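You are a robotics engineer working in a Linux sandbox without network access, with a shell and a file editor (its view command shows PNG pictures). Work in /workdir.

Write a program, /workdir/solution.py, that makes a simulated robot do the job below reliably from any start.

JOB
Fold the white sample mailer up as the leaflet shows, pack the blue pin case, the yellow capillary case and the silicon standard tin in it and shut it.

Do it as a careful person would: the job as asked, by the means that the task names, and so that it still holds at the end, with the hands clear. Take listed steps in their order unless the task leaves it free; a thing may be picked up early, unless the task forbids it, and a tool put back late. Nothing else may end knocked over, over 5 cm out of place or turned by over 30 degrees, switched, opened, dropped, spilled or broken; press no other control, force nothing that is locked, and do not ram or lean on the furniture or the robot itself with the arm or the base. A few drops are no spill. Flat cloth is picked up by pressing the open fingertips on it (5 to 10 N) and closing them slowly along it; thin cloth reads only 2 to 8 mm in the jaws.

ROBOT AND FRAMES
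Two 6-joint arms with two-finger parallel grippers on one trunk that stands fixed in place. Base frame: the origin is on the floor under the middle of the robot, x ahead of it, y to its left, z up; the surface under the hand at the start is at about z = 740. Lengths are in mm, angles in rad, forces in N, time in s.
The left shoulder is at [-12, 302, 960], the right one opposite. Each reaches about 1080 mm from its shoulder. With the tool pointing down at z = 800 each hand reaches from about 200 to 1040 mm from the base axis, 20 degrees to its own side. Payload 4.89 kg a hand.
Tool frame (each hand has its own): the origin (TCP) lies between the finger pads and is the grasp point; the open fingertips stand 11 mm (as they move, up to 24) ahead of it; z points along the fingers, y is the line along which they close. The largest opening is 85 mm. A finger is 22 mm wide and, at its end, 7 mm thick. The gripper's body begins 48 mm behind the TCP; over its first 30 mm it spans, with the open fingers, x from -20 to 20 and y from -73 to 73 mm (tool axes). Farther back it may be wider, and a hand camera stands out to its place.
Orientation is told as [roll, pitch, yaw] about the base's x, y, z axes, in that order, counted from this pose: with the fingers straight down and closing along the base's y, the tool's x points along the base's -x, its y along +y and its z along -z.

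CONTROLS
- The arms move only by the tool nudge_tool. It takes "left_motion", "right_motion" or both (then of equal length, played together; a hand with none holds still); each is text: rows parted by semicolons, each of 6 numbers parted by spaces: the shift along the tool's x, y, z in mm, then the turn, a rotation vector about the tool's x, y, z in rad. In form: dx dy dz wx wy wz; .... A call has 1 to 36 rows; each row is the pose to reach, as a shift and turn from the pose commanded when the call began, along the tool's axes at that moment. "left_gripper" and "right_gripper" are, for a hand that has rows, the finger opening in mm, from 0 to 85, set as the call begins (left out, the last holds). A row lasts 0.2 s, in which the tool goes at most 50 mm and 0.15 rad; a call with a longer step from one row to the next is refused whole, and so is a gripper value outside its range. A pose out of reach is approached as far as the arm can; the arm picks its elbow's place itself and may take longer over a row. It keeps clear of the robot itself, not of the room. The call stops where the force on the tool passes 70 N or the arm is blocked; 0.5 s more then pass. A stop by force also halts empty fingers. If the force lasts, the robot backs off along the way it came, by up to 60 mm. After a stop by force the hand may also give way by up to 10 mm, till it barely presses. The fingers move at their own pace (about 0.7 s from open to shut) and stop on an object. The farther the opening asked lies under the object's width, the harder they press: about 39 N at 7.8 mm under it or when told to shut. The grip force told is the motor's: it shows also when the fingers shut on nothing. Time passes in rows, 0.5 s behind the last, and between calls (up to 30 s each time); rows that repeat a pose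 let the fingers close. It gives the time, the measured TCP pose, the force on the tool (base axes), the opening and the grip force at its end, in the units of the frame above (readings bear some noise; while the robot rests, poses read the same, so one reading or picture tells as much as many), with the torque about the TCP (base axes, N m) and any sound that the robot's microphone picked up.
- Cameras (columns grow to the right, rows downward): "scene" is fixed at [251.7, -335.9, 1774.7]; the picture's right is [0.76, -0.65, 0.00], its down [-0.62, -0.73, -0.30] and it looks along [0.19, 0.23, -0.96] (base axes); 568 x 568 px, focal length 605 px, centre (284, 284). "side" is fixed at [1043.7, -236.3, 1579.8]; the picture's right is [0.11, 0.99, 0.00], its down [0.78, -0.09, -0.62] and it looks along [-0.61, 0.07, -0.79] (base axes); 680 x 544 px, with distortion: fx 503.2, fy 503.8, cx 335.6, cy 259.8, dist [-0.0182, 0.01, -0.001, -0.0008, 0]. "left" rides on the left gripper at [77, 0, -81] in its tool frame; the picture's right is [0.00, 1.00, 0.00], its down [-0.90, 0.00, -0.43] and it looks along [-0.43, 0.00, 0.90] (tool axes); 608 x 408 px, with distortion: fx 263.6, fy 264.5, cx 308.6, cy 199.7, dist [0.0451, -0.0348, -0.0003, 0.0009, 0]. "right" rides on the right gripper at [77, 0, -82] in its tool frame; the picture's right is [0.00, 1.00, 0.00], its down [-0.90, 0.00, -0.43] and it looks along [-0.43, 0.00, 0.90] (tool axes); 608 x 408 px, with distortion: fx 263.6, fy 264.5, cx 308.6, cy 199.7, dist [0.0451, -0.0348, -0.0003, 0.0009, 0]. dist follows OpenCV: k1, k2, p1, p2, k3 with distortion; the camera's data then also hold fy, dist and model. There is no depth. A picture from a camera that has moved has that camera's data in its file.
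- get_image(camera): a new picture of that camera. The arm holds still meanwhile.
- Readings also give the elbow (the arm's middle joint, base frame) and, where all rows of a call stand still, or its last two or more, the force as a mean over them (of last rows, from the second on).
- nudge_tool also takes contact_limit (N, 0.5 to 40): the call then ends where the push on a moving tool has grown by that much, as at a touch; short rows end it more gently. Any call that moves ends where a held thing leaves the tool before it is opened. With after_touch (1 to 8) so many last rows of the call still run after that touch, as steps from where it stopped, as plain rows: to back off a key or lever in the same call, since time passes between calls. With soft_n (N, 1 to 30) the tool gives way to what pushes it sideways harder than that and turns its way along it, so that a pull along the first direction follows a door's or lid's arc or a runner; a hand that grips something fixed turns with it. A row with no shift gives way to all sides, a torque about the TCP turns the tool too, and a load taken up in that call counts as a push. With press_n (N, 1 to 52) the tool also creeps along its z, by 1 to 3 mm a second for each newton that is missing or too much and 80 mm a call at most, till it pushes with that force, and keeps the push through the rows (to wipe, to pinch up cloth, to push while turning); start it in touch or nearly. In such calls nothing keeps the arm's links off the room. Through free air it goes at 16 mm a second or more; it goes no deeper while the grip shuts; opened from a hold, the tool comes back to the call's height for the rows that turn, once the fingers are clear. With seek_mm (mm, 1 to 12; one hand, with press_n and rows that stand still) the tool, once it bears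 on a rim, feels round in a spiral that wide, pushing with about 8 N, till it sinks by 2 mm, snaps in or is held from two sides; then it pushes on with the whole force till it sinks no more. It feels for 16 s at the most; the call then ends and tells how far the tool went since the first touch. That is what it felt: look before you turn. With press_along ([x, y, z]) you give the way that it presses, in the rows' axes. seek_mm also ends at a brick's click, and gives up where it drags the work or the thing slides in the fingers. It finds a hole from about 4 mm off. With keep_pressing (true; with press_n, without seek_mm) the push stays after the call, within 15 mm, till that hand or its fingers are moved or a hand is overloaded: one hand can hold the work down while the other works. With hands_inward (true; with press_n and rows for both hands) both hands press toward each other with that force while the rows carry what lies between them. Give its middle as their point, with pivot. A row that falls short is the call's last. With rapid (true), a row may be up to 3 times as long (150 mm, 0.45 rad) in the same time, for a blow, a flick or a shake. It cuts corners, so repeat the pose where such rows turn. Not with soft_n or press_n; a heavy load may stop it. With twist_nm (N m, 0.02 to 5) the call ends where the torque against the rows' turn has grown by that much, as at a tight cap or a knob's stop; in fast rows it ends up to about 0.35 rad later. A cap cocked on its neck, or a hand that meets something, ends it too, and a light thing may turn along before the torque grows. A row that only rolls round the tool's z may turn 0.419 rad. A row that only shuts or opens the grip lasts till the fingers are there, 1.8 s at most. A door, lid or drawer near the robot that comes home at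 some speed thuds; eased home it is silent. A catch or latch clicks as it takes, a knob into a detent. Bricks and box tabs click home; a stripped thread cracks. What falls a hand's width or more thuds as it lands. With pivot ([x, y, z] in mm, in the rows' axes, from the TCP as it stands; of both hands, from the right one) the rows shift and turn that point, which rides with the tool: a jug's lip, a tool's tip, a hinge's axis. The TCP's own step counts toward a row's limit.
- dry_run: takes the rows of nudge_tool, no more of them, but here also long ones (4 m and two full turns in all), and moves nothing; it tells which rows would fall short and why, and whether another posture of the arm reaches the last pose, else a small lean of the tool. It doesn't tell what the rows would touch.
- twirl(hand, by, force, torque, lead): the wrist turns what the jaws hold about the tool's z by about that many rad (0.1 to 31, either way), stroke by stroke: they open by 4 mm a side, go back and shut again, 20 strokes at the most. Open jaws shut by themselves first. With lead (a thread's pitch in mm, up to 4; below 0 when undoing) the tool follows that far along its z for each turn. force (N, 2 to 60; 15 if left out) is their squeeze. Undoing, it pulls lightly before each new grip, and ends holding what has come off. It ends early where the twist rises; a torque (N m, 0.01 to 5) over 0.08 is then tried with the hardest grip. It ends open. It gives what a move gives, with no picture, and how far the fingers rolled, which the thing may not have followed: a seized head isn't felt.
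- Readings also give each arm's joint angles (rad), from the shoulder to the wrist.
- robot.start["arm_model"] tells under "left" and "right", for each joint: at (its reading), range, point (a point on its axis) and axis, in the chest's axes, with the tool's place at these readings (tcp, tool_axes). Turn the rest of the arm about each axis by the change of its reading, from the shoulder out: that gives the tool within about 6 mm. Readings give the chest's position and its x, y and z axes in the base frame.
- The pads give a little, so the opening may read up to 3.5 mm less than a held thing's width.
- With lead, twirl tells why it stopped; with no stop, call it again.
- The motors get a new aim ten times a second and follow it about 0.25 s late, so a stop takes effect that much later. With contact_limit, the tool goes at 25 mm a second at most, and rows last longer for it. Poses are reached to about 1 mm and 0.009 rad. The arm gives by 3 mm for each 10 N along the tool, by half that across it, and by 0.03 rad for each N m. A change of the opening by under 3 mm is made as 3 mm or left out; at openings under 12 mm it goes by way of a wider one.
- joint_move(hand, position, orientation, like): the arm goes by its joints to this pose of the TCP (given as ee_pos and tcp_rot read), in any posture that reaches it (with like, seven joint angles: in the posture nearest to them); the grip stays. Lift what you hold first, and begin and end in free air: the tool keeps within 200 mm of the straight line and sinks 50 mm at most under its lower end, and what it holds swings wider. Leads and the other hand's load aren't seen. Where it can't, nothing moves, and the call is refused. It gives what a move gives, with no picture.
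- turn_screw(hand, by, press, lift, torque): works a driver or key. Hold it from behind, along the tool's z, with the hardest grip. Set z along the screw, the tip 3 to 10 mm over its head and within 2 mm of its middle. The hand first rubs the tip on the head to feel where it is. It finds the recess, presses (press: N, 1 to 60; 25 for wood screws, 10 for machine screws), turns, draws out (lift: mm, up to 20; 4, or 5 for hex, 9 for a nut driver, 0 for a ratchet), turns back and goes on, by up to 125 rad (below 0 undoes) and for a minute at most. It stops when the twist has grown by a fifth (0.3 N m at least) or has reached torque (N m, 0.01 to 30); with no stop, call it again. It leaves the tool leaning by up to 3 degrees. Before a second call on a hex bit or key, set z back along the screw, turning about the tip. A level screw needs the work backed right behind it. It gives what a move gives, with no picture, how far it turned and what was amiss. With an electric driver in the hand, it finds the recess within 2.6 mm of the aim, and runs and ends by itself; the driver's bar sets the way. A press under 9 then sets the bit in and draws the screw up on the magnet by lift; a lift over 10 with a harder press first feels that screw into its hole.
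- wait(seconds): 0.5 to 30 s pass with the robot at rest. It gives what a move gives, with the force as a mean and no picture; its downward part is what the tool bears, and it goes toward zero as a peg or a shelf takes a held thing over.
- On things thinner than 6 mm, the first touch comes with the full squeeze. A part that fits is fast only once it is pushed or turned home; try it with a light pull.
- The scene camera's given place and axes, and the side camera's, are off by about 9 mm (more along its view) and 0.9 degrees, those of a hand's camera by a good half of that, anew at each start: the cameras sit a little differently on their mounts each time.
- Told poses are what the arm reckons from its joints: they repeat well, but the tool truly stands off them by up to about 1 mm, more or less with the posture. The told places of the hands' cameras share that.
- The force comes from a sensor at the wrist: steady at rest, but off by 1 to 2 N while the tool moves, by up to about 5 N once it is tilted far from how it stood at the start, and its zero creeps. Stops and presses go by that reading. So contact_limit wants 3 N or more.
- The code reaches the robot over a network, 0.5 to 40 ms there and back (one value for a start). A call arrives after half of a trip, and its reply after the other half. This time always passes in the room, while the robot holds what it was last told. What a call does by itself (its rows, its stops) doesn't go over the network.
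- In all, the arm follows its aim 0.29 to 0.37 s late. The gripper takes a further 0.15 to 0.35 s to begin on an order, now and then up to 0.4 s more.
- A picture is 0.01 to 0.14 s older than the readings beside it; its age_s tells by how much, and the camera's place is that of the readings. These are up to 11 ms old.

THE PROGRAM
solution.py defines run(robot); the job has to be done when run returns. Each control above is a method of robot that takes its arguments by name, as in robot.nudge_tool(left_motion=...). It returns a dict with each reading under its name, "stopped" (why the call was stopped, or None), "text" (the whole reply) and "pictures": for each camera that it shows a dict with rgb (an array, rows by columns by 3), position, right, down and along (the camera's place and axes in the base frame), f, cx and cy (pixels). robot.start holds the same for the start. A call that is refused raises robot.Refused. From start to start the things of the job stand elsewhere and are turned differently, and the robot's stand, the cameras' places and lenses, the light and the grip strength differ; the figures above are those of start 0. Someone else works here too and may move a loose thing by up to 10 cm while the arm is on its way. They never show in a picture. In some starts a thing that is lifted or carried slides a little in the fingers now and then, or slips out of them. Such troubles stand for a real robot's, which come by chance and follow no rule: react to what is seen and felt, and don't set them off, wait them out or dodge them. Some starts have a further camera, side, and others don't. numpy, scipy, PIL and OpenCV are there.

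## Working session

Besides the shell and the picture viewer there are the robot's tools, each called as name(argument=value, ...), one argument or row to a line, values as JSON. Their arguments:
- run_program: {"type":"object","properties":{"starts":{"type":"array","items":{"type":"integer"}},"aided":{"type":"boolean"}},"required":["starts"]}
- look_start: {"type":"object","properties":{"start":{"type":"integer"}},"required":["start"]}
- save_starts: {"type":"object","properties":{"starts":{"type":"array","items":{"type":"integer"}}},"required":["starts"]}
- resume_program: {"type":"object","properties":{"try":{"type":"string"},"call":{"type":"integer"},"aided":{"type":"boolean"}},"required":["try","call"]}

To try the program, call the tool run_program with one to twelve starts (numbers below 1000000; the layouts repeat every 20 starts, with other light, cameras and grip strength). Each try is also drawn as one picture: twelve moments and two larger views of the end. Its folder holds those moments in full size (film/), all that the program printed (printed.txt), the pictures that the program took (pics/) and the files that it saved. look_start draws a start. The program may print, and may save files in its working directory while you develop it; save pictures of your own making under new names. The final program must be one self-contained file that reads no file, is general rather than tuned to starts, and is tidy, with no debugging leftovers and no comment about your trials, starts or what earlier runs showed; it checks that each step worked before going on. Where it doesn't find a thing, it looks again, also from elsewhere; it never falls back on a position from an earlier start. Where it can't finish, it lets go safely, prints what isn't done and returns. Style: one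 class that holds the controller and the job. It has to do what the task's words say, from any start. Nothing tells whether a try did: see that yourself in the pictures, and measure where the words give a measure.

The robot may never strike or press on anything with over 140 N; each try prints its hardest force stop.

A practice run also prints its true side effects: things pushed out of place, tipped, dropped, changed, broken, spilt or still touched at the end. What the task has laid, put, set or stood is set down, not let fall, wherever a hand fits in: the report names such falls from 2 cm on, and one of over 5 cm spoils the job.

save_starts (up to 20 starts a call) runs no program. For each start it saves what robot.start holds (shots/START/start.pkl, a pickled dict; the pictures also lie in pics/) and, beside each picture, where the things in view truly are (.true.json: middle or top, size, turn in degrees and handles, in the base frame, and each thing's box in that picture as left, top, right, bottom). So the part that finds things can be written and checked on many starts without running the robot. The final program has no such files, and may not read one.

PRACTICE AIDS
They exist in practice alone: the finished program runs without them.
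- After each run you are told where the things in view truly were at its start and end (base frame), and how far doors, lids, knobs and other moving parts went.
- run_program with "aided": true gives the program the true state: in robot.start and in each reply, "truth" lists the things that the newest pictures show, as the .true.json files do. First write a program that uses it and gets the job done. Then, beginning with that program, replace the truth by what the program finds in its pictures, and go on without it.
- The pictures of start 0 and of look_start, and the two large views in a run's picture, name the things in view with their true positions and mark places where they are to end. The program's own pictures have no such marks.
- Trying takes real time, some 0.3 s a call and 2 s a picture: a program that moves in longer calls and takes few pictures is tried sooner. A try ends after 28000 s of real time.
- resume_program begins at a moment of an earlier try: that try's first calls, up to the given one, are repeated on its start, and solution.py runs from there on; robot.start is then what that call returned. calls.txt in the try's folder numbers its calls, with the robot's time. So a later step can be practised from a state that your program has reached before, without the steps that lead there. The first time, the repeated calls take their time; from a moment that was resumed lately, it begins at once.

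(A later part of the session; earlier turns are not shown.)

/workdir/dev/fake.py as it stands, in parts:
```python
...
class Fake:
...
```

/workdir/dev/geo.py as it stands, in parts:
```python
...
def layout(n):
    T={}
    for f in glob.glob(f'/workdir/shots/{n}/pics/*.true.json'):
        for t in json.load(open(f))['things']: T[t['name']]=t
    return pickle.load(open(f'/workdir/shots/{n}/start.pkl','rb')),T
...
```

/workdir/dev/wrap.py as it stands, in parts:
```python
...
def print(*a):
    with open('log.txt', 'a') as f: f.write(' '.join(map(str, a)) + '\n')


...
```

```bash
cd /workdir; cat dev/fake.py; echo -------; cat dev/fake2.py; echo ------; cat /tmp/f3.py
```

```text
import sys; sys.path.insert(0,'/workdir/dev')
from geo import *
import importlib.util
D=np.diag([-1.,1,-1])
def rod(a,t):
    K=np.array([[0,-a[2],a[1]],[a[2],0,-a[0]],[-a[1],a[0],0]]); return np.eye(3)+np.sin(t)*K+(1-np.cos(t))*K@K
class FArm(Arm):
    def fk(s,q):
        R=np.eye(3); t=np.zeros(3); P=[]; s.A=[]
        for k in range(6):
            P.append(R@s.pt[k]+t); a=s.ax[k]/np.linalg.norm(s.ax[k]); s.A.append(R@a); Rk=rod(a,q[k]-s.q0[k])
            t=t+R@(s.pt[k]-Rk@s.pt[k]); R=R@Rk
        return R@s.tcp+t,R@s.Rt,np.array(P)
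    def ik(s,p,R,q):
        q=q.copy()
        for i in range(6):
            a,b,P=s.fk(q); E=R@b.T; e=np.r_[(p-a)/200,0.5*np.array([E[2,1]-E[1,2],E[0,2]-E[2,0],E[1,0]-E[0,1]])]
            if np.linalg.norm(e)<2e-3: break
            A=np.array(s.A); J=np.vstack([np.cross(A,a-P).T/200,A.T]); q+=np.linalg.solve(J.T@J+1e-4*np.eye(6),J.T@e)
        return q,np.linalg.norm(e)
class Fake:
    class Refused(Exception): pass
    def __init__(s,n,dang=0):
        s.start,s.T=layout(n); s.arm={h:FArm(s.start,h) for h in ('left','right')}; s.q={h:a.q0.copy() for h,a in s.arm.items()}
        s.pose={h:(np.array(s.start[h+'_ee_pos'],float),Rot.from_euler('xyz',s.start[h+'_tcp_rot']).as_matrix()@D) for h in s.arm}
        s.cloth={1:(667,-648),5:(717,-648),7:(617,-698),9:(717,-598),10:(666,-548),14:(716,-548),18:(666,-698),2:(717,-698)}.get(n) or s.T['lint-free cloth']['centre'][:2]; s.w={h:85 for h in s.arm}; s.worst={}; s.stage=''; s.t=0; s.geo={}
        m=s.T['white sample mailer']; a=np.radians(m['yaw']+90); s.c=np.array(m['centre'][:2]); s.a=a
        P=np.vstack([v[3] for v in PAN.values()]); s.xmax=(P[:,0]*np.cos(a)-P[:,1]*np.sin(a)).max()+s.c[0]
        for h in s.arm: s.update(h)
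    def update(s,h):
        s.q[h],e=s.arm[h].ik(*s.pose[h],s.q[h]); H=hand(*s.pose[h],s.w[h]); s.geo[h]=(armpts(s.arm[h],s.q[h]),np.vstack(list(H.values()))[::5]); return e
    def rec(s,k,v,info=''):
        k=(s.stage,k)
        if k not in s.worst or v<s.worst[k][0]: s.worst[k]=(v,info,s.t)
    def obst(s,P):
        out={}
        t=s.T.get('mailer leaflet'); 
        if t:
            b=np.radians(t['yaw']+90); d=P[:,:2]-t['centre'][:2]; u=d@[np.cos(b),np.sin(b)]+96.5; v=np.abs(d@[-np.sin(b),np.cos(b)])-210
        else: u=P[:,0]-s.xmax; v=np.abs(P[:,1]+100)-260
        z=P[:,2]-740; out['stand']=np.max([(z*193-u*265)/328-5,v,z-265,-u],0).min()
        for k in ('laundry basket','dispatch board','standards board'):
            t=s.T.get(k)
            if t:
                b=np.radians(t['yaw']); d=P[:,:2]-t['centre'][:2]
                out[k[:8]]=np.max([np.abs(d@[np.cos(b),np.sin(b)])-t['size'][0]/2,np.abs(d@[-np.sin(b),np.cos(b)])-t['size'][1]/2,z-(90 if k[0]=='l' else 24)],0).min()
        cl=s.cloth
        out['post']=np.hypot(np.maximum(np.hypot(P[:,0]-cl[0]+111,P[:,1]-cl[1]-126)-12,0),np.maximum(P[:,2]-908,0)).min()
        out['shelf']=np.linalg.norm(np.maximum(np.c_[cl[0]-120-P[:,0],P[:,1]-cl[1]-135,P[:,2]-852],0),axis=1).min()
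        return out
    def nudge_tool(s,**a):
        rows={h:np.array([[float(x) for x in r.split()] for r in a[h+'_motion'].split(';')]) for h in s.arm if h+'_motion' in a}
        base=dict(s.pose); n=len(next(iter(rows.values()))); assert n<=36; stopped=None
        for h in rows: s.w[h]=a.get(h+'_gripper',s.w[h])
        for i in range(n):
            s.t+=0.2
            for h,r in rows.items():
                p0,R0=base[h]; p=p0+R0@r[i,:3]; R=R0@Rot.from_rotvec(r[i,3:]).as_matrix()
                if 'press_along' in a and i==n-1 and not r.any(): p=p+R0@np.array(a['press_along'])*(8 if abs((R0@np.array(a['press_along']))[2])>0.9 else 3)
                assert np.linalg.norm(p-s.pose[h][0])<=58.1
                s.pose[h]=(p,R)
                if 'contact_limit' in a and (grip(s.w[h])['pad']@R.T+p)[:,2].min()<(748 if s.stage.startswith('pack') and s.w[h]>49 else 740.5): stopped='as much as was asked'
                e=s.update(h); q=s.q[h]; g=s.arm[h].rng
                m=np.minimum(q-g[:,0],g[:,1]-q); s.rec('joint',np.degrees(m.min()) if e<0.01 else -99,h[0]+str(m.argmin()))
                s.rec('wristsing',np.degrees(np.arcsin(abs(np.sin(q[4])))),h[0])
                for k,v in s.obst(s.geo[h][1]).items(): s.rec(k,v,h[0])
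                A=np.vstack([v for k,v in s.geo[h][0].items() if k!='w3'])
                for k,v in s.obst(A).items(): s.rec(k,v-55,h[0]+'arm')
                s.rec('armz',A[:,2].min()-740-55,h[0])
            (a1,h1),(a2,h2)=s.geo['left'],s.geo['right']
            d=min((np.linalg.norm(x[::2,None]-y[::2],axis=-1).min()-(135 if {'upper','elbow'}&{i,j} else 115 if 'fore' in (i,j) else 100),i+j) for i,x in a1.items() for j,y in a2.items()); s.rec('arms',*d)
            t1,t2=cKDTree(h1),cKDTree(h2); s.rec('hands',t1.query(h2[::2],distance_upper_bound=100)[0].min())
            s.rec('armhand',min(t1.query(np.vstack([a2['fore'],a2['w1'],a2['w2']]),distance_upper_bound=200)[0].min(),t2.query(np.vstack([a1['fore'],a1['w1'],a1['w2']]),distance_upper_bound=200)[0].min())-60)
            if stopped: break
        s.t+=0.5
        return s.reply(stopped)
    def reply(s,stopped=None):
        r={'stopped':stopped,'text':'click','clock':s.t}
        for h,(p,R) in s.pose.items(): r.update({h+'_ee_pos':p,h+'_tcp_rot':Rot.from_matrix(R@D).as_euler('xyz'),h+'_ft_force':[0,0,0],h+'_grip_width':s.w[h],h+'_grasp_force':0})
        return r
    def wait(s,seconds): s.t+=seconds; return s.reply()
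LIM={'post':25,'shelf':25,'joint':10,'wristsing':20,'stand':15,'laundry ':10,'dispatch':3,'standard':3,'arms':20,'hands':4,'armhand':15,'armz':30}
def check(n,script,src):
    g={}; exec(src,g); g['print']=lambda *a:None
    f=Fake(n)
    class J(g['Steps']):
        def locate(s,*a,**k): pass
        def show(s,*a): pass
        def look(s,*a): pass
        def note(s,*a): pass
    j=J(f); j.origin=np.array([*f.c,740.]); j.axes=rod([0,0,1],f.a); g['j']=j
    for l in script:
        f.stage=l[2:22]; exec(l,g)
    return '%d(%.0f) t=%.0f '%(n,np.degrees(f.a),f.t)+' | '.join('%s %s %.0f %s@%.0f'%(k[0],k[1],*v) for k,v in f.worst.items() if v[0]<LIM[k[1]])
if __name__=='__main__':
    from multiprocessing import Pool
    src=open('/workdir/dev/core.py').read()+open('/workdir/dev/steps.py').read()
    ns=range(20) if len(sys.argv)<3 else eval(sys.argv[2])
    with Pool(2) as p:
        for r in p.starmap(check,[(n,sys.argv[1].split('; '),src) for n in ns]): print(r)
-------
import sys; sys.path.insert(0,'/workdir/dev')
from fake import *
src=''.join(open('/workdir/src/'+f).read() for f in ('a_model.py','b_vision.py','c_job.py'))
class F2(Fake):
    def nudge_tool(s,**a):
        if 'press_along' in a: s.way=s.pose['left' if 'left_motion' in a else 'right'][1]@np.array(a['press_along'])
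        return super().nudge_tool(**a)
    def reply(s,stopped=None):
        r=super().reply(stopped and 'as much as was asked')
        for h in s.arm: r[h+'_ft_force']=-40*getattr(s,'way',-np.eye(3)[2]); r[h+'_grasp_force']=20; r[h+'_grip_width']=s.w[h]+(3 if s.w[h] in (6,0) else 5 if s.w[h] in (37,45,25) and s.stage.startswith('pack') else 0)
        return r
def check(n):
    g={}; exec(src,g); f=F2(n); T=f.T; notes=[]; g['print']=lambda *a:notes.append(a[0])
    def item(it,views,*a):
        t=T[it.name]; return dict(x=t['centre'][0],y=t['centre'][1],top=764.,heading=t['yaw'])
    g['find_item']=item
    def room(P):
        P=np.c_[P,np.full(len(P),745.)]; d=[]
        for p in P[::3]: d.append(min(f.obst(p[None]).values()))
        return np.array(d)
    class J(g['MailerPacker']):
        def look(s,side): return None
        def survey(s):
            f.stage='survey'; s.park(1,-1); s.state.update(x=f.c[0],y=f.c[1],heading=np.degrees(f.a))
            G=np.array([100.,-600])+8*np.moveaxis(np.mgrid[:90,:150],0,-1); R=np.array([[min(f.obst(np.array([[*p,745.]])).values()) for p in r] for r in G])
            s.room_at=lambda P:R[tuple(np.moveaxis(np.clip(np.round((P-[100,-600])/8).astype(int),0,np.array(R.shape)-1),-1,0))]
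        def glance(s,*a): pass
        def observe(s,c=()): s.park(1,-1)
        def is_packed(s,it,b): super().is_packed(it,b); return True
        def slide(s): st=f.stage; f.stage='slide'; notes.append('slide%s'%s.place.astype(int)); super().slide(); f.stage=st
        def achieve(s,act,done,c):
            f.stage=act.__name__ if hasattr(act,'__name__') else '%s %s'%(act.func.__name__,str(getattr(act.args[0],'name',act.args[0]))[:4]); super().achieve(act,done,c)
    J(f).run()
    return '%d(%.0f %.0f %.0f) t=%.0f %s '%(n,*f.c,np.degrees(f.a),f.t,' '.join(x for x in notes if not x.startswith('The mailer is')))+' | '.join('%s %s %.0f %s@%.0f'%(k[0].replace('fold_',''),k[1],*v) for k,v in f.worst.items() if v[0]<LIM[k[1]] and not (k[0].startswith('pack') and k[1] in ('dispatch','standard')))
if __name__=='__main__':
    from multiprocessing import Pool
    with Pool(2) as p:
        for r in p.imap(check,eval(sys.argv[1]) if len(sys.argv)>1 else range(20)): print(r,flush=True)
------
import sys; sys.path.insert(0,'/workdir/dev')
import fake2; from fake2 import *
def go(n,place):
    g={}; exec(fake2.src,g); f=F2(n); g['print']=lambda *a:None; rows=[]
    old=f.update
    def upd(h):
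        e=old(h)
        if h=='right' and f.stage:
            A,H=f.geo['right']; L,HL=f.geo['left']; q=f.q[h]
            d=lambda a,b:np.linalg.norm(a[:,None]-b[None],axis=-1).min()
            rows.append((f.t,*np.degrees(q),d(A['fore'],H),d(A['fore'],HL),min(d(A['fore'],v) for v in L.values()),min(f.obst(A['fore']).values()),A['fore'][:,2].min()-740,d(A['fore'],A['w3']),*A['fore'][-1]))
        return e
    f.update=upd
    class J(g['MailerPacker']):
        def glance(s,*a): pass
    j=J(f); j.state.update(x=place[0],y=place[1],heading=place[2]); j.park(1,-1); j.state['right front ear']=90; f.stage='e'; j.fold_ears(-1)
    return np.array(rows)
if __name__=='__main__':
    np.set_printoptions(suppress=True,precision=0,linewidth=200)
    print('t q0..5 fore-ownhand fore-lefthand fore-leftarm fore-obst fore-z fore-w3 wristpos')
    R=go(19,(459,70,-9)); print(R[8:44:3])
    for p in ((440,0,0),(440,70,0),(400,-30,6),(410,10,-3)):
        R=go(19,p); print(p,R[:,7:13].min(0),R[:,1:7].min(0),R[:,1:7].max(0))
```

```bash
cd /workdir; time python3 dev/fake2.py; ls runs | tail -15; ls shots | head -50; cat dev/wrap.py
```

```text
0(463 -155 -32) t=613 slide[440   0   0] front_wall hands 3 @54
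1(427 -56 11) t=608 slide[440   0   0] pack blue post 24 r@409 | pack blue shelf 23 r@409
2(476 -45 16) t=611 slide[430   0   0] ears 1 standard 3 l@204 | pack blue post 3 r@409 | pack blue shelf 2 r@409
3(375 -70 1) t=608 slide[440   0   0] 
4(388 11 -8) t=606 slide[440   0   0] front_wall hands 3 @51 | pack blue joint 6 r2@409
5(476 -92 0) t=609 slide[440   0   0] front_wall hands 3 @52 | ears 1 standard 3 l@204
6(375 -4 4) t=608 slide[410  10  -3] ears -1 joint 10 r2@181 | pack blue shelf 22 r@408
7(360 -43 14) t=607 slide[400 -30   6] ears -1 joint 8 r2@182 | ears 1 joint 10 l2@219 | ears 1 standard 3 l@203
8(379 -33 -7) t=607 slide[440   0   0] front_wall hands 3 @50 | pack yell joint 9 r2@445
9(478 29 7) t=606 slide[440   0   0] 
10(415 96 17) t=609 slide[430  20   0] 
11(372 21 4) t=608 slide[440   0   0] ears -1 post 23 rarm@166 | pack blue joint 6 r2@409
12(466 17 0) t=609 slide[440  20   0] front_wall hands 3 @51 | pack blue post 7 r@412 | pack blue shelf 9 r@409
13(406 83 -50) t=612 slide[440 -10   0] back_wall laundry  4 l@116
14(479 -8 2) t=608 slide[440   0   0] 
15(376 8 32) t=611 slide[440  20   0] ears -1 post 21 rarm@169 | pack blue stand 5 r@412 | pack sili joint 9 l2@490
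16(403 65 18) t=609 slide[420 -10   0] 
17(441 76 -23) t=608 slide[440  10   0] front_wall hands 3 @51
18(441 -66 -29) t=614 slide[440   0   0] front_wall hands 3 @53
19(366 82 -27) t=607 slide[440  70   0] raise_front_wall arms 11 upperw3@11 | front_wall arms 11 upperw3@45 | front_wall hands 3 @51 | ears -1 post 13 rarm@169 | ears 1 joint 8 l2@222 | pack blue joint 10 r2@410
058_start101
059_start101
060_start101
061_start124
061_start125
061_start126
061_start127
061_start129
061_start130
061_start132
061_start133
061_start134
061_start135
061_start137
061_start139
0
1
10
11
12
13
14
15
16
17
18
19
2
3
4
5
6
7
8
9


# ================================================================ dev only
import pickle, zlib, base64, time, traceback, builtins
np.set_printoptions(suppress=True, precision=1, linewidth=200)


def print(*a):
    with open('log.txt', 'a') as f: f.write(' '.join(map(str, a)) + '\n')


ABBR = {n: ''.join(w[0] for w in n.split()[:-1]) + n.split()[-1][:3].title() for n in NAMES[1:]}
TRUE = {'front': 'front wall', 'back': 'back wall', 'lid': 'lid', 'tuck': 'tuck flap'}
for _s in HAND.values():
    TRUE.update({f'{_s} {a}': f'{_s} {b}' for a, b in (('back ear', 'back ear'), ('front ear', 'front ear'), ('wing', 'lid wing'), ('wall', 'outer wall'), ('ridge', 'wall top'), ('liner', 'inner wall'))})


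class Ear:
    def __init__(self, robot, calls): self.r = robot; self.start = robot.start; self.Refused = robot.Refused; self.calls = calls; self.T = {}; self.clock = robot.start.get('clock', 0)
    def __getattr__(self, name):
        def call(**k):
            reply = getattr(self.r, name)(**k); self.calls += 1; self.clock = reply.get('clock', self.clock)
            for t in reply.get('truth') or []: self.T[t['name'].replace('white sample mailer', 'M')] = dict(t, when=self.calls)
            odd = [l for l in reply.get('text', '').split('\n') if l.strip() and not l.startswith(('left_', 'right_', 'chest', 'clock', 'stops so far')) and 'joints allow' not in l and 'as was asked' not in l]
            if odd and name != 'get_image': print('     > c%d' % self.calls, ' | '.join(odd)[:200])
            return reply
        return call


class Dev(MailerPacker):
    def __init__(self, robot, resume=None, watch=()):
        if resume and 'left_ee_pos' not in robot.start: robot.start.update(pickle.loads(zlib.decompress(base64.b64decode(resume)))['now'])
        super().__init__(Ear(robot, 0)); self.finished = set(); self.watch = watch; self.resumed = bool(resume); self.stack = []
        if resume:
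            d = pickle.loads(zlib.decompress(base64.b64decode(resume)))
            self.robot.calls = d['calls']; self.state, self.mounts, self.loose, self.place, self.finished, room = (d[k] for k in ('state', 'mounts', 'loose', 'place', 'finished', 'room'))
            self.room = room; self.state.setdefault('tipped', 0.0)
            self.room_at = lambda P: room[tuple(np.moveaxis(np.clip(np.round((P - [100, -600]) / 4).astype(int), 0, np.array(room.shape) - 1), -1, 0))].astype(float)

    def tag(self): return 'c%d t%.0f' % (self.robot.calls, self.robot.clock)

    def checkpoint(self):
        pickle.dump(dict(now={k: v for k, v in self.now.items() if k.startswith(('left_', 'right_'))}, calls=self.robot.calls, state=self.state, mounts=self.mounts, loose=self.loose, place=self.place, finished=self.finished, room=self.room), open('ck%03d.pkl' % self.robot.calls, 'wb'))

    def truth(self, back=2):
        T = {k: v for k, v in self.robot.T.items() if v['when'] > self.robot.calls - back}
        t = {n: T['M ' + TRUE[n]]['now'] for n in TRUE if 'now' in T.get('M ' + TRUE[n], {})}
        if 'M' in T: t.update(x=T['M']['centre'][0], y=T['M']['centre'][1], heading=(T['M']['yaw'] + 270) % 360 - 180)
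        return t

    def report(self, what, views):
        s, t = self.state, self.truth()
        show = lambda n, tol: ('%.0f' % s[n]) + ('(%.0f)' % t[n] if n in t and abs(t[n] - s[n]) > tol else '')
        print('  %s %s a%.2f' % (what, self.tag(), agreement(mailer_marks, s, views)), *[show(n, 1.5) for n in POSE],
              *['%s=%s' % (ABBR[n], show(n, 3)) for n in NAMES[1:] if n in self.creases or what == 'OBS' and n in t and abs(s[n] - t[n]) > 9], 'TIPPED %.0f' % s['tipped'] if s['tipped'] > 2 else '')

    def look(self, side):
        view = super().look(side); self.last = getattr(self, 'last', [None])[-1:] + [view]
        pickle.dump(dict(state=self.state, mounts=self.mounts, loose=self.loose, side=side, other=self.measured(-side), truth=self.truth(1),
                         things={k: v for k, v in self.robot.T.items() if v['when'] == self.robot.calls}), open('v%03d.pkl' % self.robot.calls, 'wb'))
        return view

    def survey(self):
        if self.resumed: return
        super().survey(); self.creases = ()
        self.room = np.clip(self.room_at(np.array([100., -600]) + 4 * np.moveaxis(np.mgrid[:180, :300], 0, -1)), -100, 100).astype(np.int8)
        self.report('OBS', self.last[-1:]); print('  mounts', *[np.round(m, 1) for m in self.mounts.values()])

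    def observe(self):
        self.creases = self.loose
        try: super().observe()
        finally: self.report('OBS', self.last)

    def glance(self, side):
        self.creases = ()
        try: super().glance(side)
        finally: self.report('gl' + HAND[side][0], self.last[-1:])

    def choose_place(self):
        if self.place is not None: return self.place
        p = super().choose_place(); print('  place', p); return p

    def key(self, act): return act.__name__ if not isinstance(act, partial) else '%s %s' % (act.func.__name__, getattr(act.args[0], 'name', act.args[0]))

    def fold(self, act, *a):
        if self.key(act) not in self.finished: super().fold(act, *a)

    def achieve(self, act, done, creases):
        key = self.key(act)
        if key in self.finished: return
        if key in getattr(self, 'stop', ()): raise SystemExit
        def logged():
            print('== %s %s' % (key, self.tag())); self.checkpoint(); act()
        super().achieve(logged, done, creases); self.finished.add(key)

    def slide(self):
        print('== slide', self.tag()); self.checkpoint(); super().slide()

    def drive(self, paths, opening=None, step=40.0, **options):
        import sys
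        f, names = sys._getframe(1), []
        while f and len(names) < 5: names.append(f.f_code.co_name); f = f.f_back
        try: return super().drive(paths, opening, step, **options)
        finally:
            side = next(iter(paths)); F = self.reading(side, 'ft_force') @ self.axes
            who = next((n for n in names if n not in ('move', 'travel', 'follow', 'push', 'grip', 'drive')), '')
            if who in self.watch or 'press_n' in options and who in ('press_down', 'hold_wall') or 'contact_limit' in options and who != 'raise_front_wall' or np.linalg.norm(F) > 12 and 'press_n' not in options:
                t = ''
                if who in self.watch:
                    self.robot.get_image(camera='scene'); t = ' '.join('%s=%.0f' % (ABBR.get(k, k), v) for k, v in self.truth(1).items() if k in POSE or abs(v) > 3)
                print('     %s %s c%d F' % (who, HAND[side][0], self.robot.calls), np.round(F), 'tip', np.round(self.where(side, tip(float(self.reading(side, 'grip_width'))))), 'w%.0f' % self.reading(side, 'grip_width'), t)


_find_item = find_item
def find_item(item, views, *a):
    f = _find_item(item, views, *a); t = JOB.robot.T.get(item.name)
    print('  item', item.name[:6], JOB.tag(), f and np.round([f['x'], f['y'], f['top'], f['heading']], 1), f and 'a%.2f' % max(agreement(partial(item_marks, item), f, [v]) for v in views), t and (t['centre'], t['yaw'], t['tilt']))
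    return f


def run(robot):
    global JOB
    JOB = Dev(robot, RESUME.get(round(float(robot.start['clock']), 1)) if RESUME else None, WATCH); JOB.stop = STOP
    try: JOB.run()
    except SystemExit: pass
    except Exception: print(traceback.format_exc())
    print('END', JOB.tag())
real	1m3.776s
user	2m4.218s
sys	0m0.104s
```

View /workdir/start0/pics/000_scene.png

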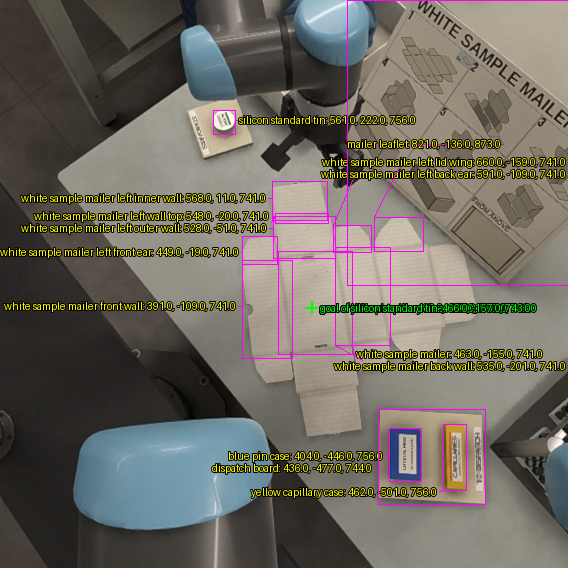

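```bash
cd /workdir; cat dev/geo.py; ls shots/2 shots/2/pics; python3 - <<'E'
import sys; sys.path.insert(0,'dev')
from geo import *
for n in range(20):
    s,T=layout(n)
    f=lambda k:(tuple(int(v) for v in T[k]['centre'][:2]),int(T[k]['yaw'])) if k in T else None
    print(n,'blue',f('blue pin case'),'yel',f('yellow capillary case'),'tin',f('silicon standard tin'),'cloth',f('lint-free cloth'),'basket',f('laundry basket'))
E
```

```text
import numpy as np, pickle, glob, json, cv2
from scipy.spatial import cKDTree
from scipy.spatial.transform import Rotation as Rot
from scipy.optimize import least_squares
def mir(p): return [(x,-y) for x,y in p]
# name: parent, hinge point (flat), fold direction (outward unit), polygon (flat)
PAN={'base':(None,None,None,[(-51.5,-88),(51.5,-88),(51.5,88),(-51.5,88)]),
 'front':('base',(-51.5,0),(-1,0),[(-51.5,-85),(-119.5,-85),(-119.5,85),(-51.5,85)]),
 'back':('base',(51.5,0),(1,0),[(51.5,-85),(119.5,-85),(119.5,85),(51.5,85)]),
 'lid':('back',(119.5,0),(1,0),[(119.5,-77),(219,-77),(219,77),(119.5,77)]),
 'tuck':('lid',(219,0),(1,0),[(219,-72),(262,-72),(275,-65),(280,-52),(280,52),(275,65),(262,72),(219,72)])}
for s,n in ((1,'L'),(-1,'R')):
    f=(lambda p:p) if s>0 else mir
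    ear=[(54,84.7),(54,128),(58,132),(100,132),(115.7,105.7),(115.7,84.7)]
    PAN['be'+n]=('back',(0,s*84.7),(0,s),f(ear))
    PAN['fe'+n]=('front',(0,s*84.7),(0,s),f([(-x,y) for x,y in ear]))
    PAN['wing'+n]=('lid',(0,s*77),(0,s),f([(122,77),(126,92),(135,106),(150,124),(165,136),(193,136),(213,77)]))
    PAN['out'+n]=('base',(0,s*88),(0,s),f([(-53,88),(53,88),(53,156),(-53,156)]))
    PAN['top'+n]=('out'+n,(0,s*156),(0,s),f([(-53,156),(53,156),(53,163),(-53,163)]))
    PAN['in'+n]=('top'+n,(0,s*163),(0,s),f([(-48,163),(48,163),(45.5,229),(-45.5,229)]))
def fk(ang):
    T={}
    for n,(par,hp,d,poly) in PAN.items():
        if par is None: T[n]=(np.eye(3),np.array([0,0,1.25])); continue
        R=Rot.from_rotvec(np.cross([*d,0],[0,0,1])*np.radians(ang.get(n,0))).as_matrix(); h=np.array([*hp,0.])
        Rp,tp=T[par]; T[n]=(Rp@R,tp+Rp@(h-R@h))
    return T
def polydist(xy,poly):
    poly=np.array(poly,float); a=poly; b=np.roll(poly,-1,0); e=b-a
    t=np.clip(((xy[:,None]-a)*e).sum(-1)/(e*e).sum(-1),0,1); d=np.linalg.norm(xy[:,None]-a-t[...,None]*e,axis=-1).min(1)
    cr=e[:,0]*(xy[:,None,1]-a[:,1])-e[:,1]*(xy[:,None,0]-a[:,0]); ins=(cr>=0).all(1)|(cr<=0).all(1)
    return np.where(ins,0,d)
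def boxpts(lo,hi,d=4):
    g=[np.linspace(a,b,max(2,int(np.ceil((b-a)/d))+1)) for a,b in zip(lo,hi)]
    I=np.stack(np.meshgrid(*[np.arange(len(x)) for x in g],indexing='ij'),-1).reshape(-1,3)
    m=np.any((I==0)|(I==[len(x)-1 for x in g]),1); I=I[m]
    return np.stack([g[k][I[:,k]] for k in range(3)],1)
def link(a,b,r,hx,d=4):
    a,b=np.array(a,float),np.array(b,float); n=int(np.linalg.norm(b-a)/d)+2; P=[]
    for c in np.linspace(a,b,n):
        for t in np.linspace(0,2*np.pi,8,endpoint=False):
            for x in np.linspace(-hx,hx,4): P.append([x,c[0]+r*np.cos(t),c[1]+r*np.sin(t)])
    return np.array(P)
def cyl(r,z0,z1,d=6):
    return np.array([[r*np.cos(t),r*np.sin(t),z] for z in np.arange(z0,z1+.1,d) for t in np.linspace(0,2*np.pi,int(2*np.pi*r/d),endpoint=False)])
_g={}
def grip(w):
    w=round(w)
    if w in _g: return _g[w]
    a=w/2-5.7; J1=np.array([13.2+a,60.9+np.sqrt(57.49**2-a*a)]); J2=J1+[18,-6.5]; tip=J1[1]+44.5
    q=np.radians(46*(1-w/85)); D=np.array([30.6,54.9])+np.array([[np.cos(q),-np.sin(q)],[np.sin(q),np.cos(q)]])@[31.5,-3.76]
    pad=boxpts([-11,w/2,tip-37.5],[11,w/2+7,tip],3); 
    rest=np.vstack([boxpts([-11,w/2+7,tip-37.5],[11,w/2+12,tip-8],4),link(J1,J2,6,13),link((w/2+10,tip-34),J2,6,13),link((w/2+9,tip-11),J2+[3,0],3,11),link(J2,D,6,13),link(D,(30.6,54.9),6,13),link((13.2,60.9),J1,6,19.5)])
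    both=lambda P:np.vstack([P,P*[1,-1,1]])-[0,0,138.2]
    body=np.vstack([boxpts([-20,-37.5,60],[20,37.5,75],5),boxpts([-15,-10,75],[15,10,88],5),boxpts([-60,-22,23],[-37,22,63],5),cyl(37.5,0,60),cyl(45,-160,0,10),boxpts([20,-15,15],[70,15,30],6)])-[0,0,138.2]
    _g[w]={'pad':both(pad),'link':both(rest),'body':body,'cam':boxpts([62,-22,-117],[100,22,-78],5)}
    return _g[w]
def hand(p,R,w): return {k:p+v@R.T for k,v in grip(w).items()}
def clear(H,ang,skip=(),thr=8):
    """H: hand parts in box frame. returns sorted list of near contacts"""
    T=fk(ang); out=[]
    for k,P in H.items():
        z=P[:,2].min()
        if z<thr and (k,'table') not in skip: out.append((round(z,1),k,'table'))
        for n,(R,t) in T.items():
            if (k,n) in skip: continue
            L=(P-t)@R; m=np.abs(L[:,2])<thr+2
            if m.any():
                d=np.hypot(polydist(L[m,:2],PAN[n][3]),L[m,2]).min()-1.25
                if d<thr: out.append((round(d,1),k,n))
    return sorted(out)
def handhand(A,B):
    a=np.vstack(list(A.values())); b=np.vstack(list(B.values())); return cKDTree(a).query(b)[0].min()
class Arm:
    def __init__(s,start,h):
        m=start['arm_model'][h]; s.i=[0,1,3,4,5,6]
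        s.q0=np.array(m['at'])[s.i]; s.rng=np.array(m['range'])[s.i]; C=np.array(start['chest position'])
        s.pt=np.array(m['point'])[s.i]+C; s.ax=np.array(m['axis'])[s.i]; s.tcp=np.array(m['tcp'])+C; s.Rt=np.array(m['tool_axes']).T
    def fk(s,q):
        R=np.eye(3); t=np.zeros(3); P=[]
        for k in range(6):
            P.append(R@s.pt[k]+t); Rk=Rot.from_rotvec(s.ax[k]*(q[k]-s.q0[k])).as_matrix()
            t=t+R@(s.pt[k]-Rk@s.pt[k]); R=R@Rk
        return R@s.tcp+t,R@s.Rt,np.array(P)
    def ik(s,p,R,q=None):
        def f(q):
            a,b,_=s.fk(q); return np.r_[(a-p)/200,Rot.from_matrix(b@R.T).as_rotvec()]
        r=least_squares(f,s.q0 if q is None else q,method='lm'); return r.x,np.linalg.norm(r.fun)
def layout(n):
    T={}
    for f in glob.glob(f'/workdir/shots/{n}/pics/*.true.json'):
        for t in json.load(open(f))['things']: T[t['name']]=t
    return pickle.load(open(f'/workdir/shots/{n}/start.pkl','rb')),T
def armpts(arm,q):
    p,R,P=arm.fk(q); w3=P[5]-100*R[:,2]; u=(P[4]-P[3])/np.linalg.norm(P[4]-P[3]); v=(w3-P[4])/np.linalg.norm(w3-P[4])
    e=P[2]+(P[1]-P[0]); seg={'upper':(P[1],e),'elbow':(e,P[2]),'fore':(P[2],P[3]),'w1':(P[3]-20*u,P[4]),'w2':(P[4]-20*v,w3),'w3':(w3-20*R[:,2],P[5]+30*R[:,2])}
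    return {k:np.linspace(a,b,int(np.linalg.norm(b-a)/10)+2) for k,(a,b) in seg.items()}
def armdist(A,B):
    return min((cKDTree(a).query(b)[0].min(),i,j) for i,a in A.items() for j,b in B.items())
shots/2:
pics
start.pkl

shots/2/pics:
000_left.json
000_left.png
000_left.true.json
000_right.json
000_right.png
000_right.true.json
000_scene.json
000_scene.png
000_scene.true.json
000_side.json
000_side.png
000_side.true.jsonTraceback (most recent call last):
  File "<stdin>", line 6, in <module>
  File "<stdin>", line 5, in <lambda>
KeyError: 'yaw'
```

```bash
cd /workdir; python3 - <<'E'
from PIL import Image
import glob
ims=[]
for n in (2,12,19,1):
    p=glob.glob(f'shots/{n}/pics/*side.png') or glob.glob(f'shots/{n}/pics/*scene.png')
    q=glob.glob(f'shots/{n}/pics/*right.png')
    ims.append(Image.open(q[0]).convert('RGB').resize((608,408)))
W=Image.new('RGB',(1216,816))
for i,im in enumerate(ims): W.paste(im,((i%2)*608,(i//2)*408))
W.save('/tmp/a.png')
E
```

```text
(no output)
```

View /tmp/a.png

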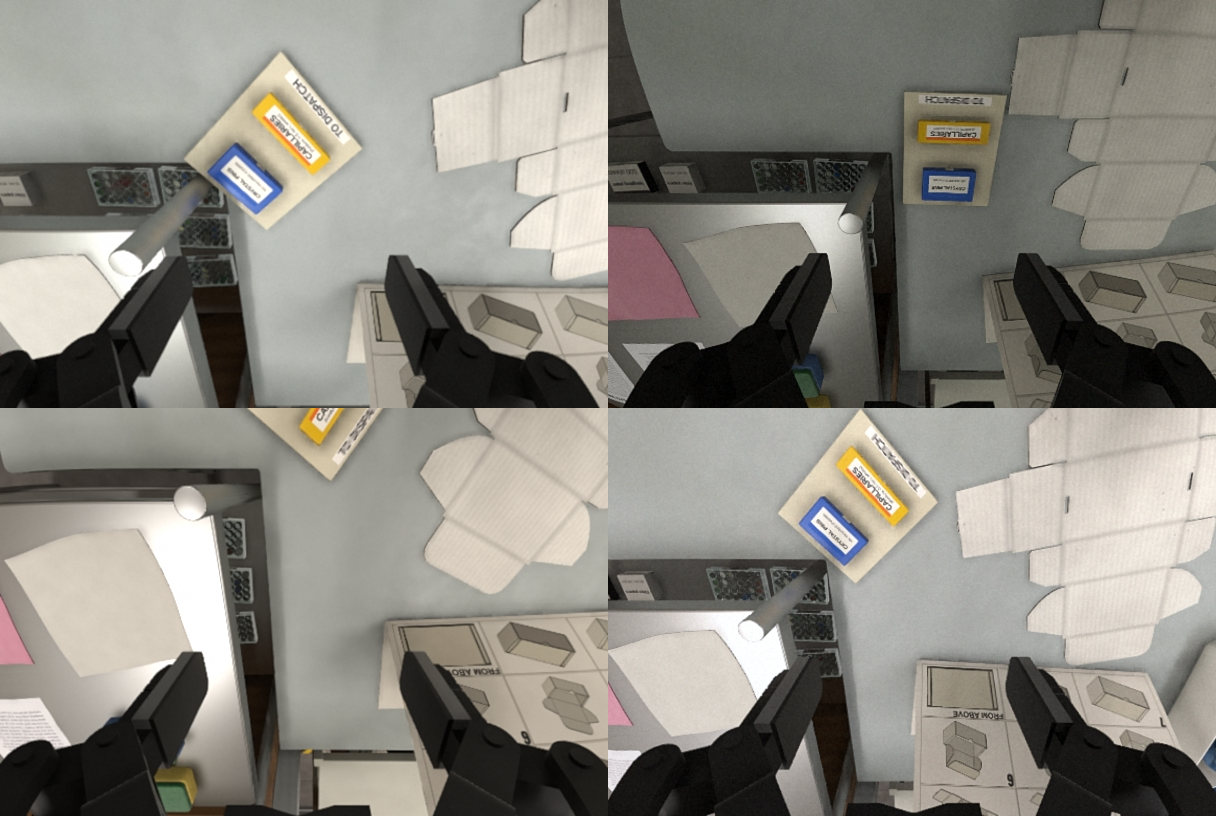

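```bash
cd /workdir; python3 - <<'E'
import sys; sys.path.insert(0,'dev')
from geo import *
from fake import Fake
for n in range(20):
    s,T=layout(n); F=Fake(n)
    f=lambda k:(*(int(v) for v in T[k]['centre'][:2]),int(T[k].get('yaw',0))) if k in T else None
    print(n,'blue',f('blue pin case'),'yel',f('yellow capillary case'),'tin',f('silicon standard tin'),'post',(int(F.cloth[0]-111),int(F.cloth[1]+126)),'basket',f('laundry basket'),'leaf',f('mailer leaflet'))
print(list(T))
E
cat dev/lg.sh dev/brief.sh; grep -n -i -A22 "pack blue" runs/061_start132/log.txt | cut -c1-190 | head -60
```

```text
0 blue (404, -446, 47) yel (462, -501, 47) tin (561, 222, -110) post (556, -572) basket None leaf (821, -136, -87)
1 blue (477, -455, -136) yel (422, -397, -136) tin (518, 279, 26) post (556, -522) basket None leaf None
2 blue (587, -496, -137) yel (532, -437, -137) tin (564, 226, 144) post (606, -572) basket None leaf None
3 blue (504, -357, 71) yel (580, -383, 71) tin (472, 236, 180) post (505, -522) basket None leaf (766, -88, -89)
4 blue (342, -365, 118) yel (412, -327, 118) tin (465, 296, -7) post (505, -472) basket None leaf (756, -84, -97)
5 blue (529, -408, -79) yel (451, -424, -79) tin (550, 295, -22) post (606, -522) basket None leaf None
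6 blue (578, -279, -102) yel (500, -263, -102) tin (495, 381, -82) post (505, -422) basket None leaf (774, -4, -84)
7 blue (550, -373, -31) yel (509, -442, -31) tin (500, 213, -65) post (506, -572) basket None leaf (754, -136, -93)
8 blue (431, -333, -65) yel (359, -368, -65) tin (499, 330, -121) post (506, -472) basket None leaf (771, -28, -91)
9 blue (473, -436, 150) yel (513, -367, 150) tin (529, 352, 81) post (606, -472) basket (855, 330, -180) leaf (862, -46, -89)
10 blue (552, -273, -80) yel (473, -287, -80) tin (475, 379, 92) post (555, -422) basket (805, 380, 180) leaf (816, -29, -91)
11 blue (336, -324, 82) yel (415, -335, 82) tin (487, 356, 18) post (505, -422) basket None leaf (773, -106, -90)
12 blue (616, -293, -92) yel (536, -290, -92) tin (590, 328, 141) post (605, -422) basket None leaf None
13 blue (484, -327, 114) yel (557, -295, 114) tin (498, 331, -151) post (506, -472) basket (755, 330, -180) leaf (773, -28, -95)
14 blue (658, -265, -70) yel (583, -292, -70) tin (572, 364, 114) post (605, -422) basket None leaf None
15 blue (597, -270, -81) yel (518, -283, -81) tin (418, 382, 109) post (505, -422) basket (755, 380, 180) leaf None
16 blue (416, -244, 11) yel (431, -322, 11) tin (504, 306, -80) post (506, -422) basket None leaf None
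17 blue (441, -288, -19) yel (416, -364, -19) tin (561, 352, -119) post (555, -422) basket (805, 380, 180) leaf None
18 blue (422, -461, 35) yel (468, -526, 35) tin (528, 245, 108) post (555, -572) basket (805, 230, -180) leaf (814, -147, -100)
19 blue (350, -300, 143) yel (399, -236, 143) tin (508, 352, 157) post (505, -372) basket None leaf (774, 71, -87)
['white sample mailer', 'blue pin case', 'white sample mailer inside', 'yellow capillary case', 'silicon standard tin', 'lint-free cloth', 'white sample mailer left inner wall', 'white sample mailer left wall top', 'standards board', 'white sample mailer left back ear', 'white sample mailer left outer wall', 'white sample mailer left lid wing', 'dispatch board', 'mailer leaflet', 'white sample mailer left front ear', 'white sample mailer right lid wing']
#!/bin/bash
# lg.sh RUN [pattern]: compact logs
for d in /workdir/runs/$1*; do echo "## $(basename $d)"; grep -E "${2:-.}" $d/log.txt | cut -c1-${3:-210}; done
#!/bin/bash
for d in /workdir/runs/$1*; do echo "## $(basename $d) $(grep -c '^==' $d/log.txt) steps"; python3 - $d/log.txt <<'PY'
import sys,re
L=open(sys.argv[1]).read().split('\n'); last=''; key=None; obs=''
for l in L:
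    if l.startswith('=='):
        k=re.sub(r' c\d+ t\d+','',l)
        if k==key: print('  ',obs[:150]); print(l[:60],'(again)')
        key=k; last=l; continue
    if l.startswith('  OBS'): obs=l
    m=re.match(r'  (gl.|OBS) c\d+ t\d+ a(\S+)',l)
    odd = (m and float(m[2])<0.52) or l.startswith(('Trying','Not done','The mailer','END','Traceback','  File')) or 'Error' in l or (l.startswith('     >') and 'left the tool' not in l and 'click' not in l) or (l.startswith('  item') and 'None None' in l)
    f=re.search(r'F \[(.*?)\]',l)
    if f and 'press_down' not in l and 'hold_wall' not in l and sum(float(x)**2 for x in f[1].split())>24**2: odd=True
    if m and any(abs(int(a)-int(b))>3 for a,b in re.findall(r' (-?\d+)\((-?\d+)\)',l)): odd=True
    if odd: print('   [%s]'%last[3:28].split(' c')[0], l.strip()[:150])
PY
done
74:== pack blue pin case c238 t607
75-  item blue p c240 t607 [ 621.3 -295.8  754.3   89. ] a0.88 ([616.0, -293.0, 756.0], -92.0, 0)
76-  item blue p c242 t620 [ 616.8 -293.3  761.8   87.9] a0.91 ([616.0, -293.0, 756.0], -92.0, 0)
77-     pick_up r c243 F [ 0. -1. -1.] tip [ 170. -338.   50.] w70 
78-  item blue p c244 t625 [ 616.9 -293.4  762.3   88. ] a0.92 ([616.0, -293.0, 756.0], -92.0, 0)
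79-     take r c245 F [ 1.  0. -0.] tip [ 170. -338.   43.] w70 
80-     take r c248 F [ 1. -0.  0.] tip [ 172. -300.    8.] w70 
81-Trying again: something was in the way to the blue pin case.
82-     withdraw r c253 F [-0. -1. -2.] tip [ 172. -273.  184.] w70 
83-  OBS c256 t659 a0.68 437 29 2 Fro=90 Bac=90 Lid=-24 
84-  item blue p c258 t670 [ 624.  -273.7  756.7   87.6] a0.91 ([618.0, -265.0, 756.0], -92.0, 0)
85:== pack blue pin case c259 t672
86-  item blue p c261 t672 None None ([618.0, -265.0, 756.0], -92.0, 0)
87-  item blue p c264 t675 [ 619.5 -265.9  760.9   87.6] a0.86 ([618.0, -265.0, 756.0], -92.0, 0)
88-  item blue p c267 t681 [ 618.3 -265.1  761.5   87.7] a0.93 ([618.0, -265.0, 756.0], -92.0, 0)
89-     pick_up r c268 F [-0.  0. -0.] tip [ 171. -310.   50.] w70 
90-  item blue p c269 t686 [ 618.7 -265.7  762.5   87.7] a0.92 ([618.0, -265.0, 756.0], -92.0, 0)
91-     take r c270 F [ 0. -1. -0.] tip [ 171. -310.    8.] w71 
92-  gll c275 t699 a0.66 437 30 2 
93-     pack r c277 F [-0. -0. -0.] tip [-8. -0.  7.] w50 
94-  OBS c283 t713 a0.69 437 30 2 Fro=90 Bac=90 Lid=-24 
95-  item blue p c285 t724 [440.9  29.1 757.9   1.6] a0.93 ([440.0, 29.0, 751.0], -178.0, 0)
96-== pack yellow capillary case c286 t726
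97-  item yellow c288 t726 [ 538.8 -291.4  758.7   88.1] a0.89 ([536.0, -290.0, 756.0], -92.0, 0)
98-  item yellow c290 t731 [ 536.4 -290.7  761.2   88.1] a0.91 ([536.0, -290.0, 756.0], -92.0, 0)
99-     pick_up r c291 F [ 1. -0.  0.] tip [  90. -323.   52.] w50 
100-  item yellow c292 t736 [ 536.9 -290.2  762.4   88.2] a0.92 ([536.0, -290.0, 756.0], -92.0, 0)
101-     take r c293 F [-0. -1.  3.] tip [  91. -324.    8.] w50 
102-  gll c298 t749 a0.67 437 30 2 
103-     pack r c300 F [-0. -0. -0.] tip [-0. -0. 28.] w30 
104-  OBS c309 t770 a0.69 437 29 2 Fro=94 Bac=90 Lid=-24 
105-  item yellow c311 t781 [413.3  28.4 776.2  91.6] a0.91 ([413.0, 29.0, 767.0], -88.0, 0)
106-== pack silicon standard tin c312 t784
107-  item silico c314 t784 [587.  326.3 766.5 151.6] a0.66 ([590.0, 328.0, 756.0], 141.0, 0)
```

```bash
cd /workdir; python3 /tmp/f3.py; grep -n -E "place|leant|fold_ears -1" runs/061_start139/log.txt | cut -c1-200; ls runs/061_start139 | grep -v pkl; sed -n 100,112p runs/061_start139/calls.txt | cut -c1-200
```

```text
t q0..5 fore-ownhand fore-lefthand fore-leftarm fore-obst fore-z fore-w3 wristpos
[[   9.    5.    9.  114.  124.   59.  -54.  105.  497.  548.  262.  428.  155.  454. -375. 1168.]
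 [  10.    4.   19.  107.  117.   51.  -80.  101.  504.  553.  224.  392.  153.  516. -383. 1132.]
 [  10.    6.   29.  114.  136.   51.  -78.  102.  478.  523.  111.  279.  153.  498. -368. 1019.]
 [  11.    7.   34.  117.  146.   51.  -76.  102.  454.  509.   61.  227.  153.  483. -357.  967.]
 [  12.    8.   31.  128.  165.   53.  -71.  104.  458.  514.   92.  216.  153.  415. -364.  956.]
 [  12.   13.   35.  138.  200.   62.  -59.   95.  444.  505.  154.  180.  147.  342. -346.  920.]
 [  13.   18.   33.  137.  199.   68.  -34.   97.  424.  482.  160.  188.  149.  341. -323.  928.]
 [  14.   22.   31.  135.  192.   73.   -9.   99.  400.  454.  163.  203.  153.  351. -297.  943.]
 [  14.   26.   30.  131.  186.   80.   17.  108.  372.  422.  175.  215.  157.  360. -265.  955.]
 [  15.   30.   30.  127.  180.   87.   40.  115.  342.  386.  193.  226.  161.  370. -230.  966.]
 [  15.   36.   32.  119.  169.   97.   44.  117.  281.  326.  214.  238.  161.  391. -173.  978.]
 [  19.   28.   30.  130.  184.   82.   25.  112.  362.  410.  180.  219.  158.  363. -253.  959.]]
(440, 0, 0) [ 95. 283. 327.  80. 200. 150.] [ -1. -14. 102. 104.  53. -97.] [ 28.  33. 145. 190.  92.  28.]
(440, 70, 0) [ 97. 283. 327.  70. 189. 150.] [  6.  -8. 100. 106.  52. -89.] [ 35.  36. 139. 193.  94.  35.]
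(400, -30, 6) [ 96. 281. 325.  91. 213. 152.] [  -4.  -22.  103.   99.   52. -104.] [ 26.  31. 149. 185.  90.  20.]
(410, 10, -3) [ 92. 283. 327.  86. 194. 147.] [ -1. -17. 110. 104.  53. -93.] [ 32.  31. 150. 199.  94.  34.]
24:  place [460.  70.  -9.]
28:== fold_ears -1 c101 t233
32:     > c107 the right forearm leant on something, up to 8 N
33:     > c108 the right forearm leant on something, up to 13 N
calls.txt
film
film.png
log.txt
pics
printed.txt
solution.py
100 232.7 s get_image
101 232.8 s get_image
102 243.7 s nudge_tool
103 243.7 s get_image
104 245.8 s nudge_tool
105 247.9 s nudge_tool
106 247.9 s get_image
107 252.4 s nudge_tool
108 260.0 s nudge_tool
109 262.5 s wait
110 265.4 s nudge_tool
111 268.1 s nudge_tool
112 268.1 s get_image
```

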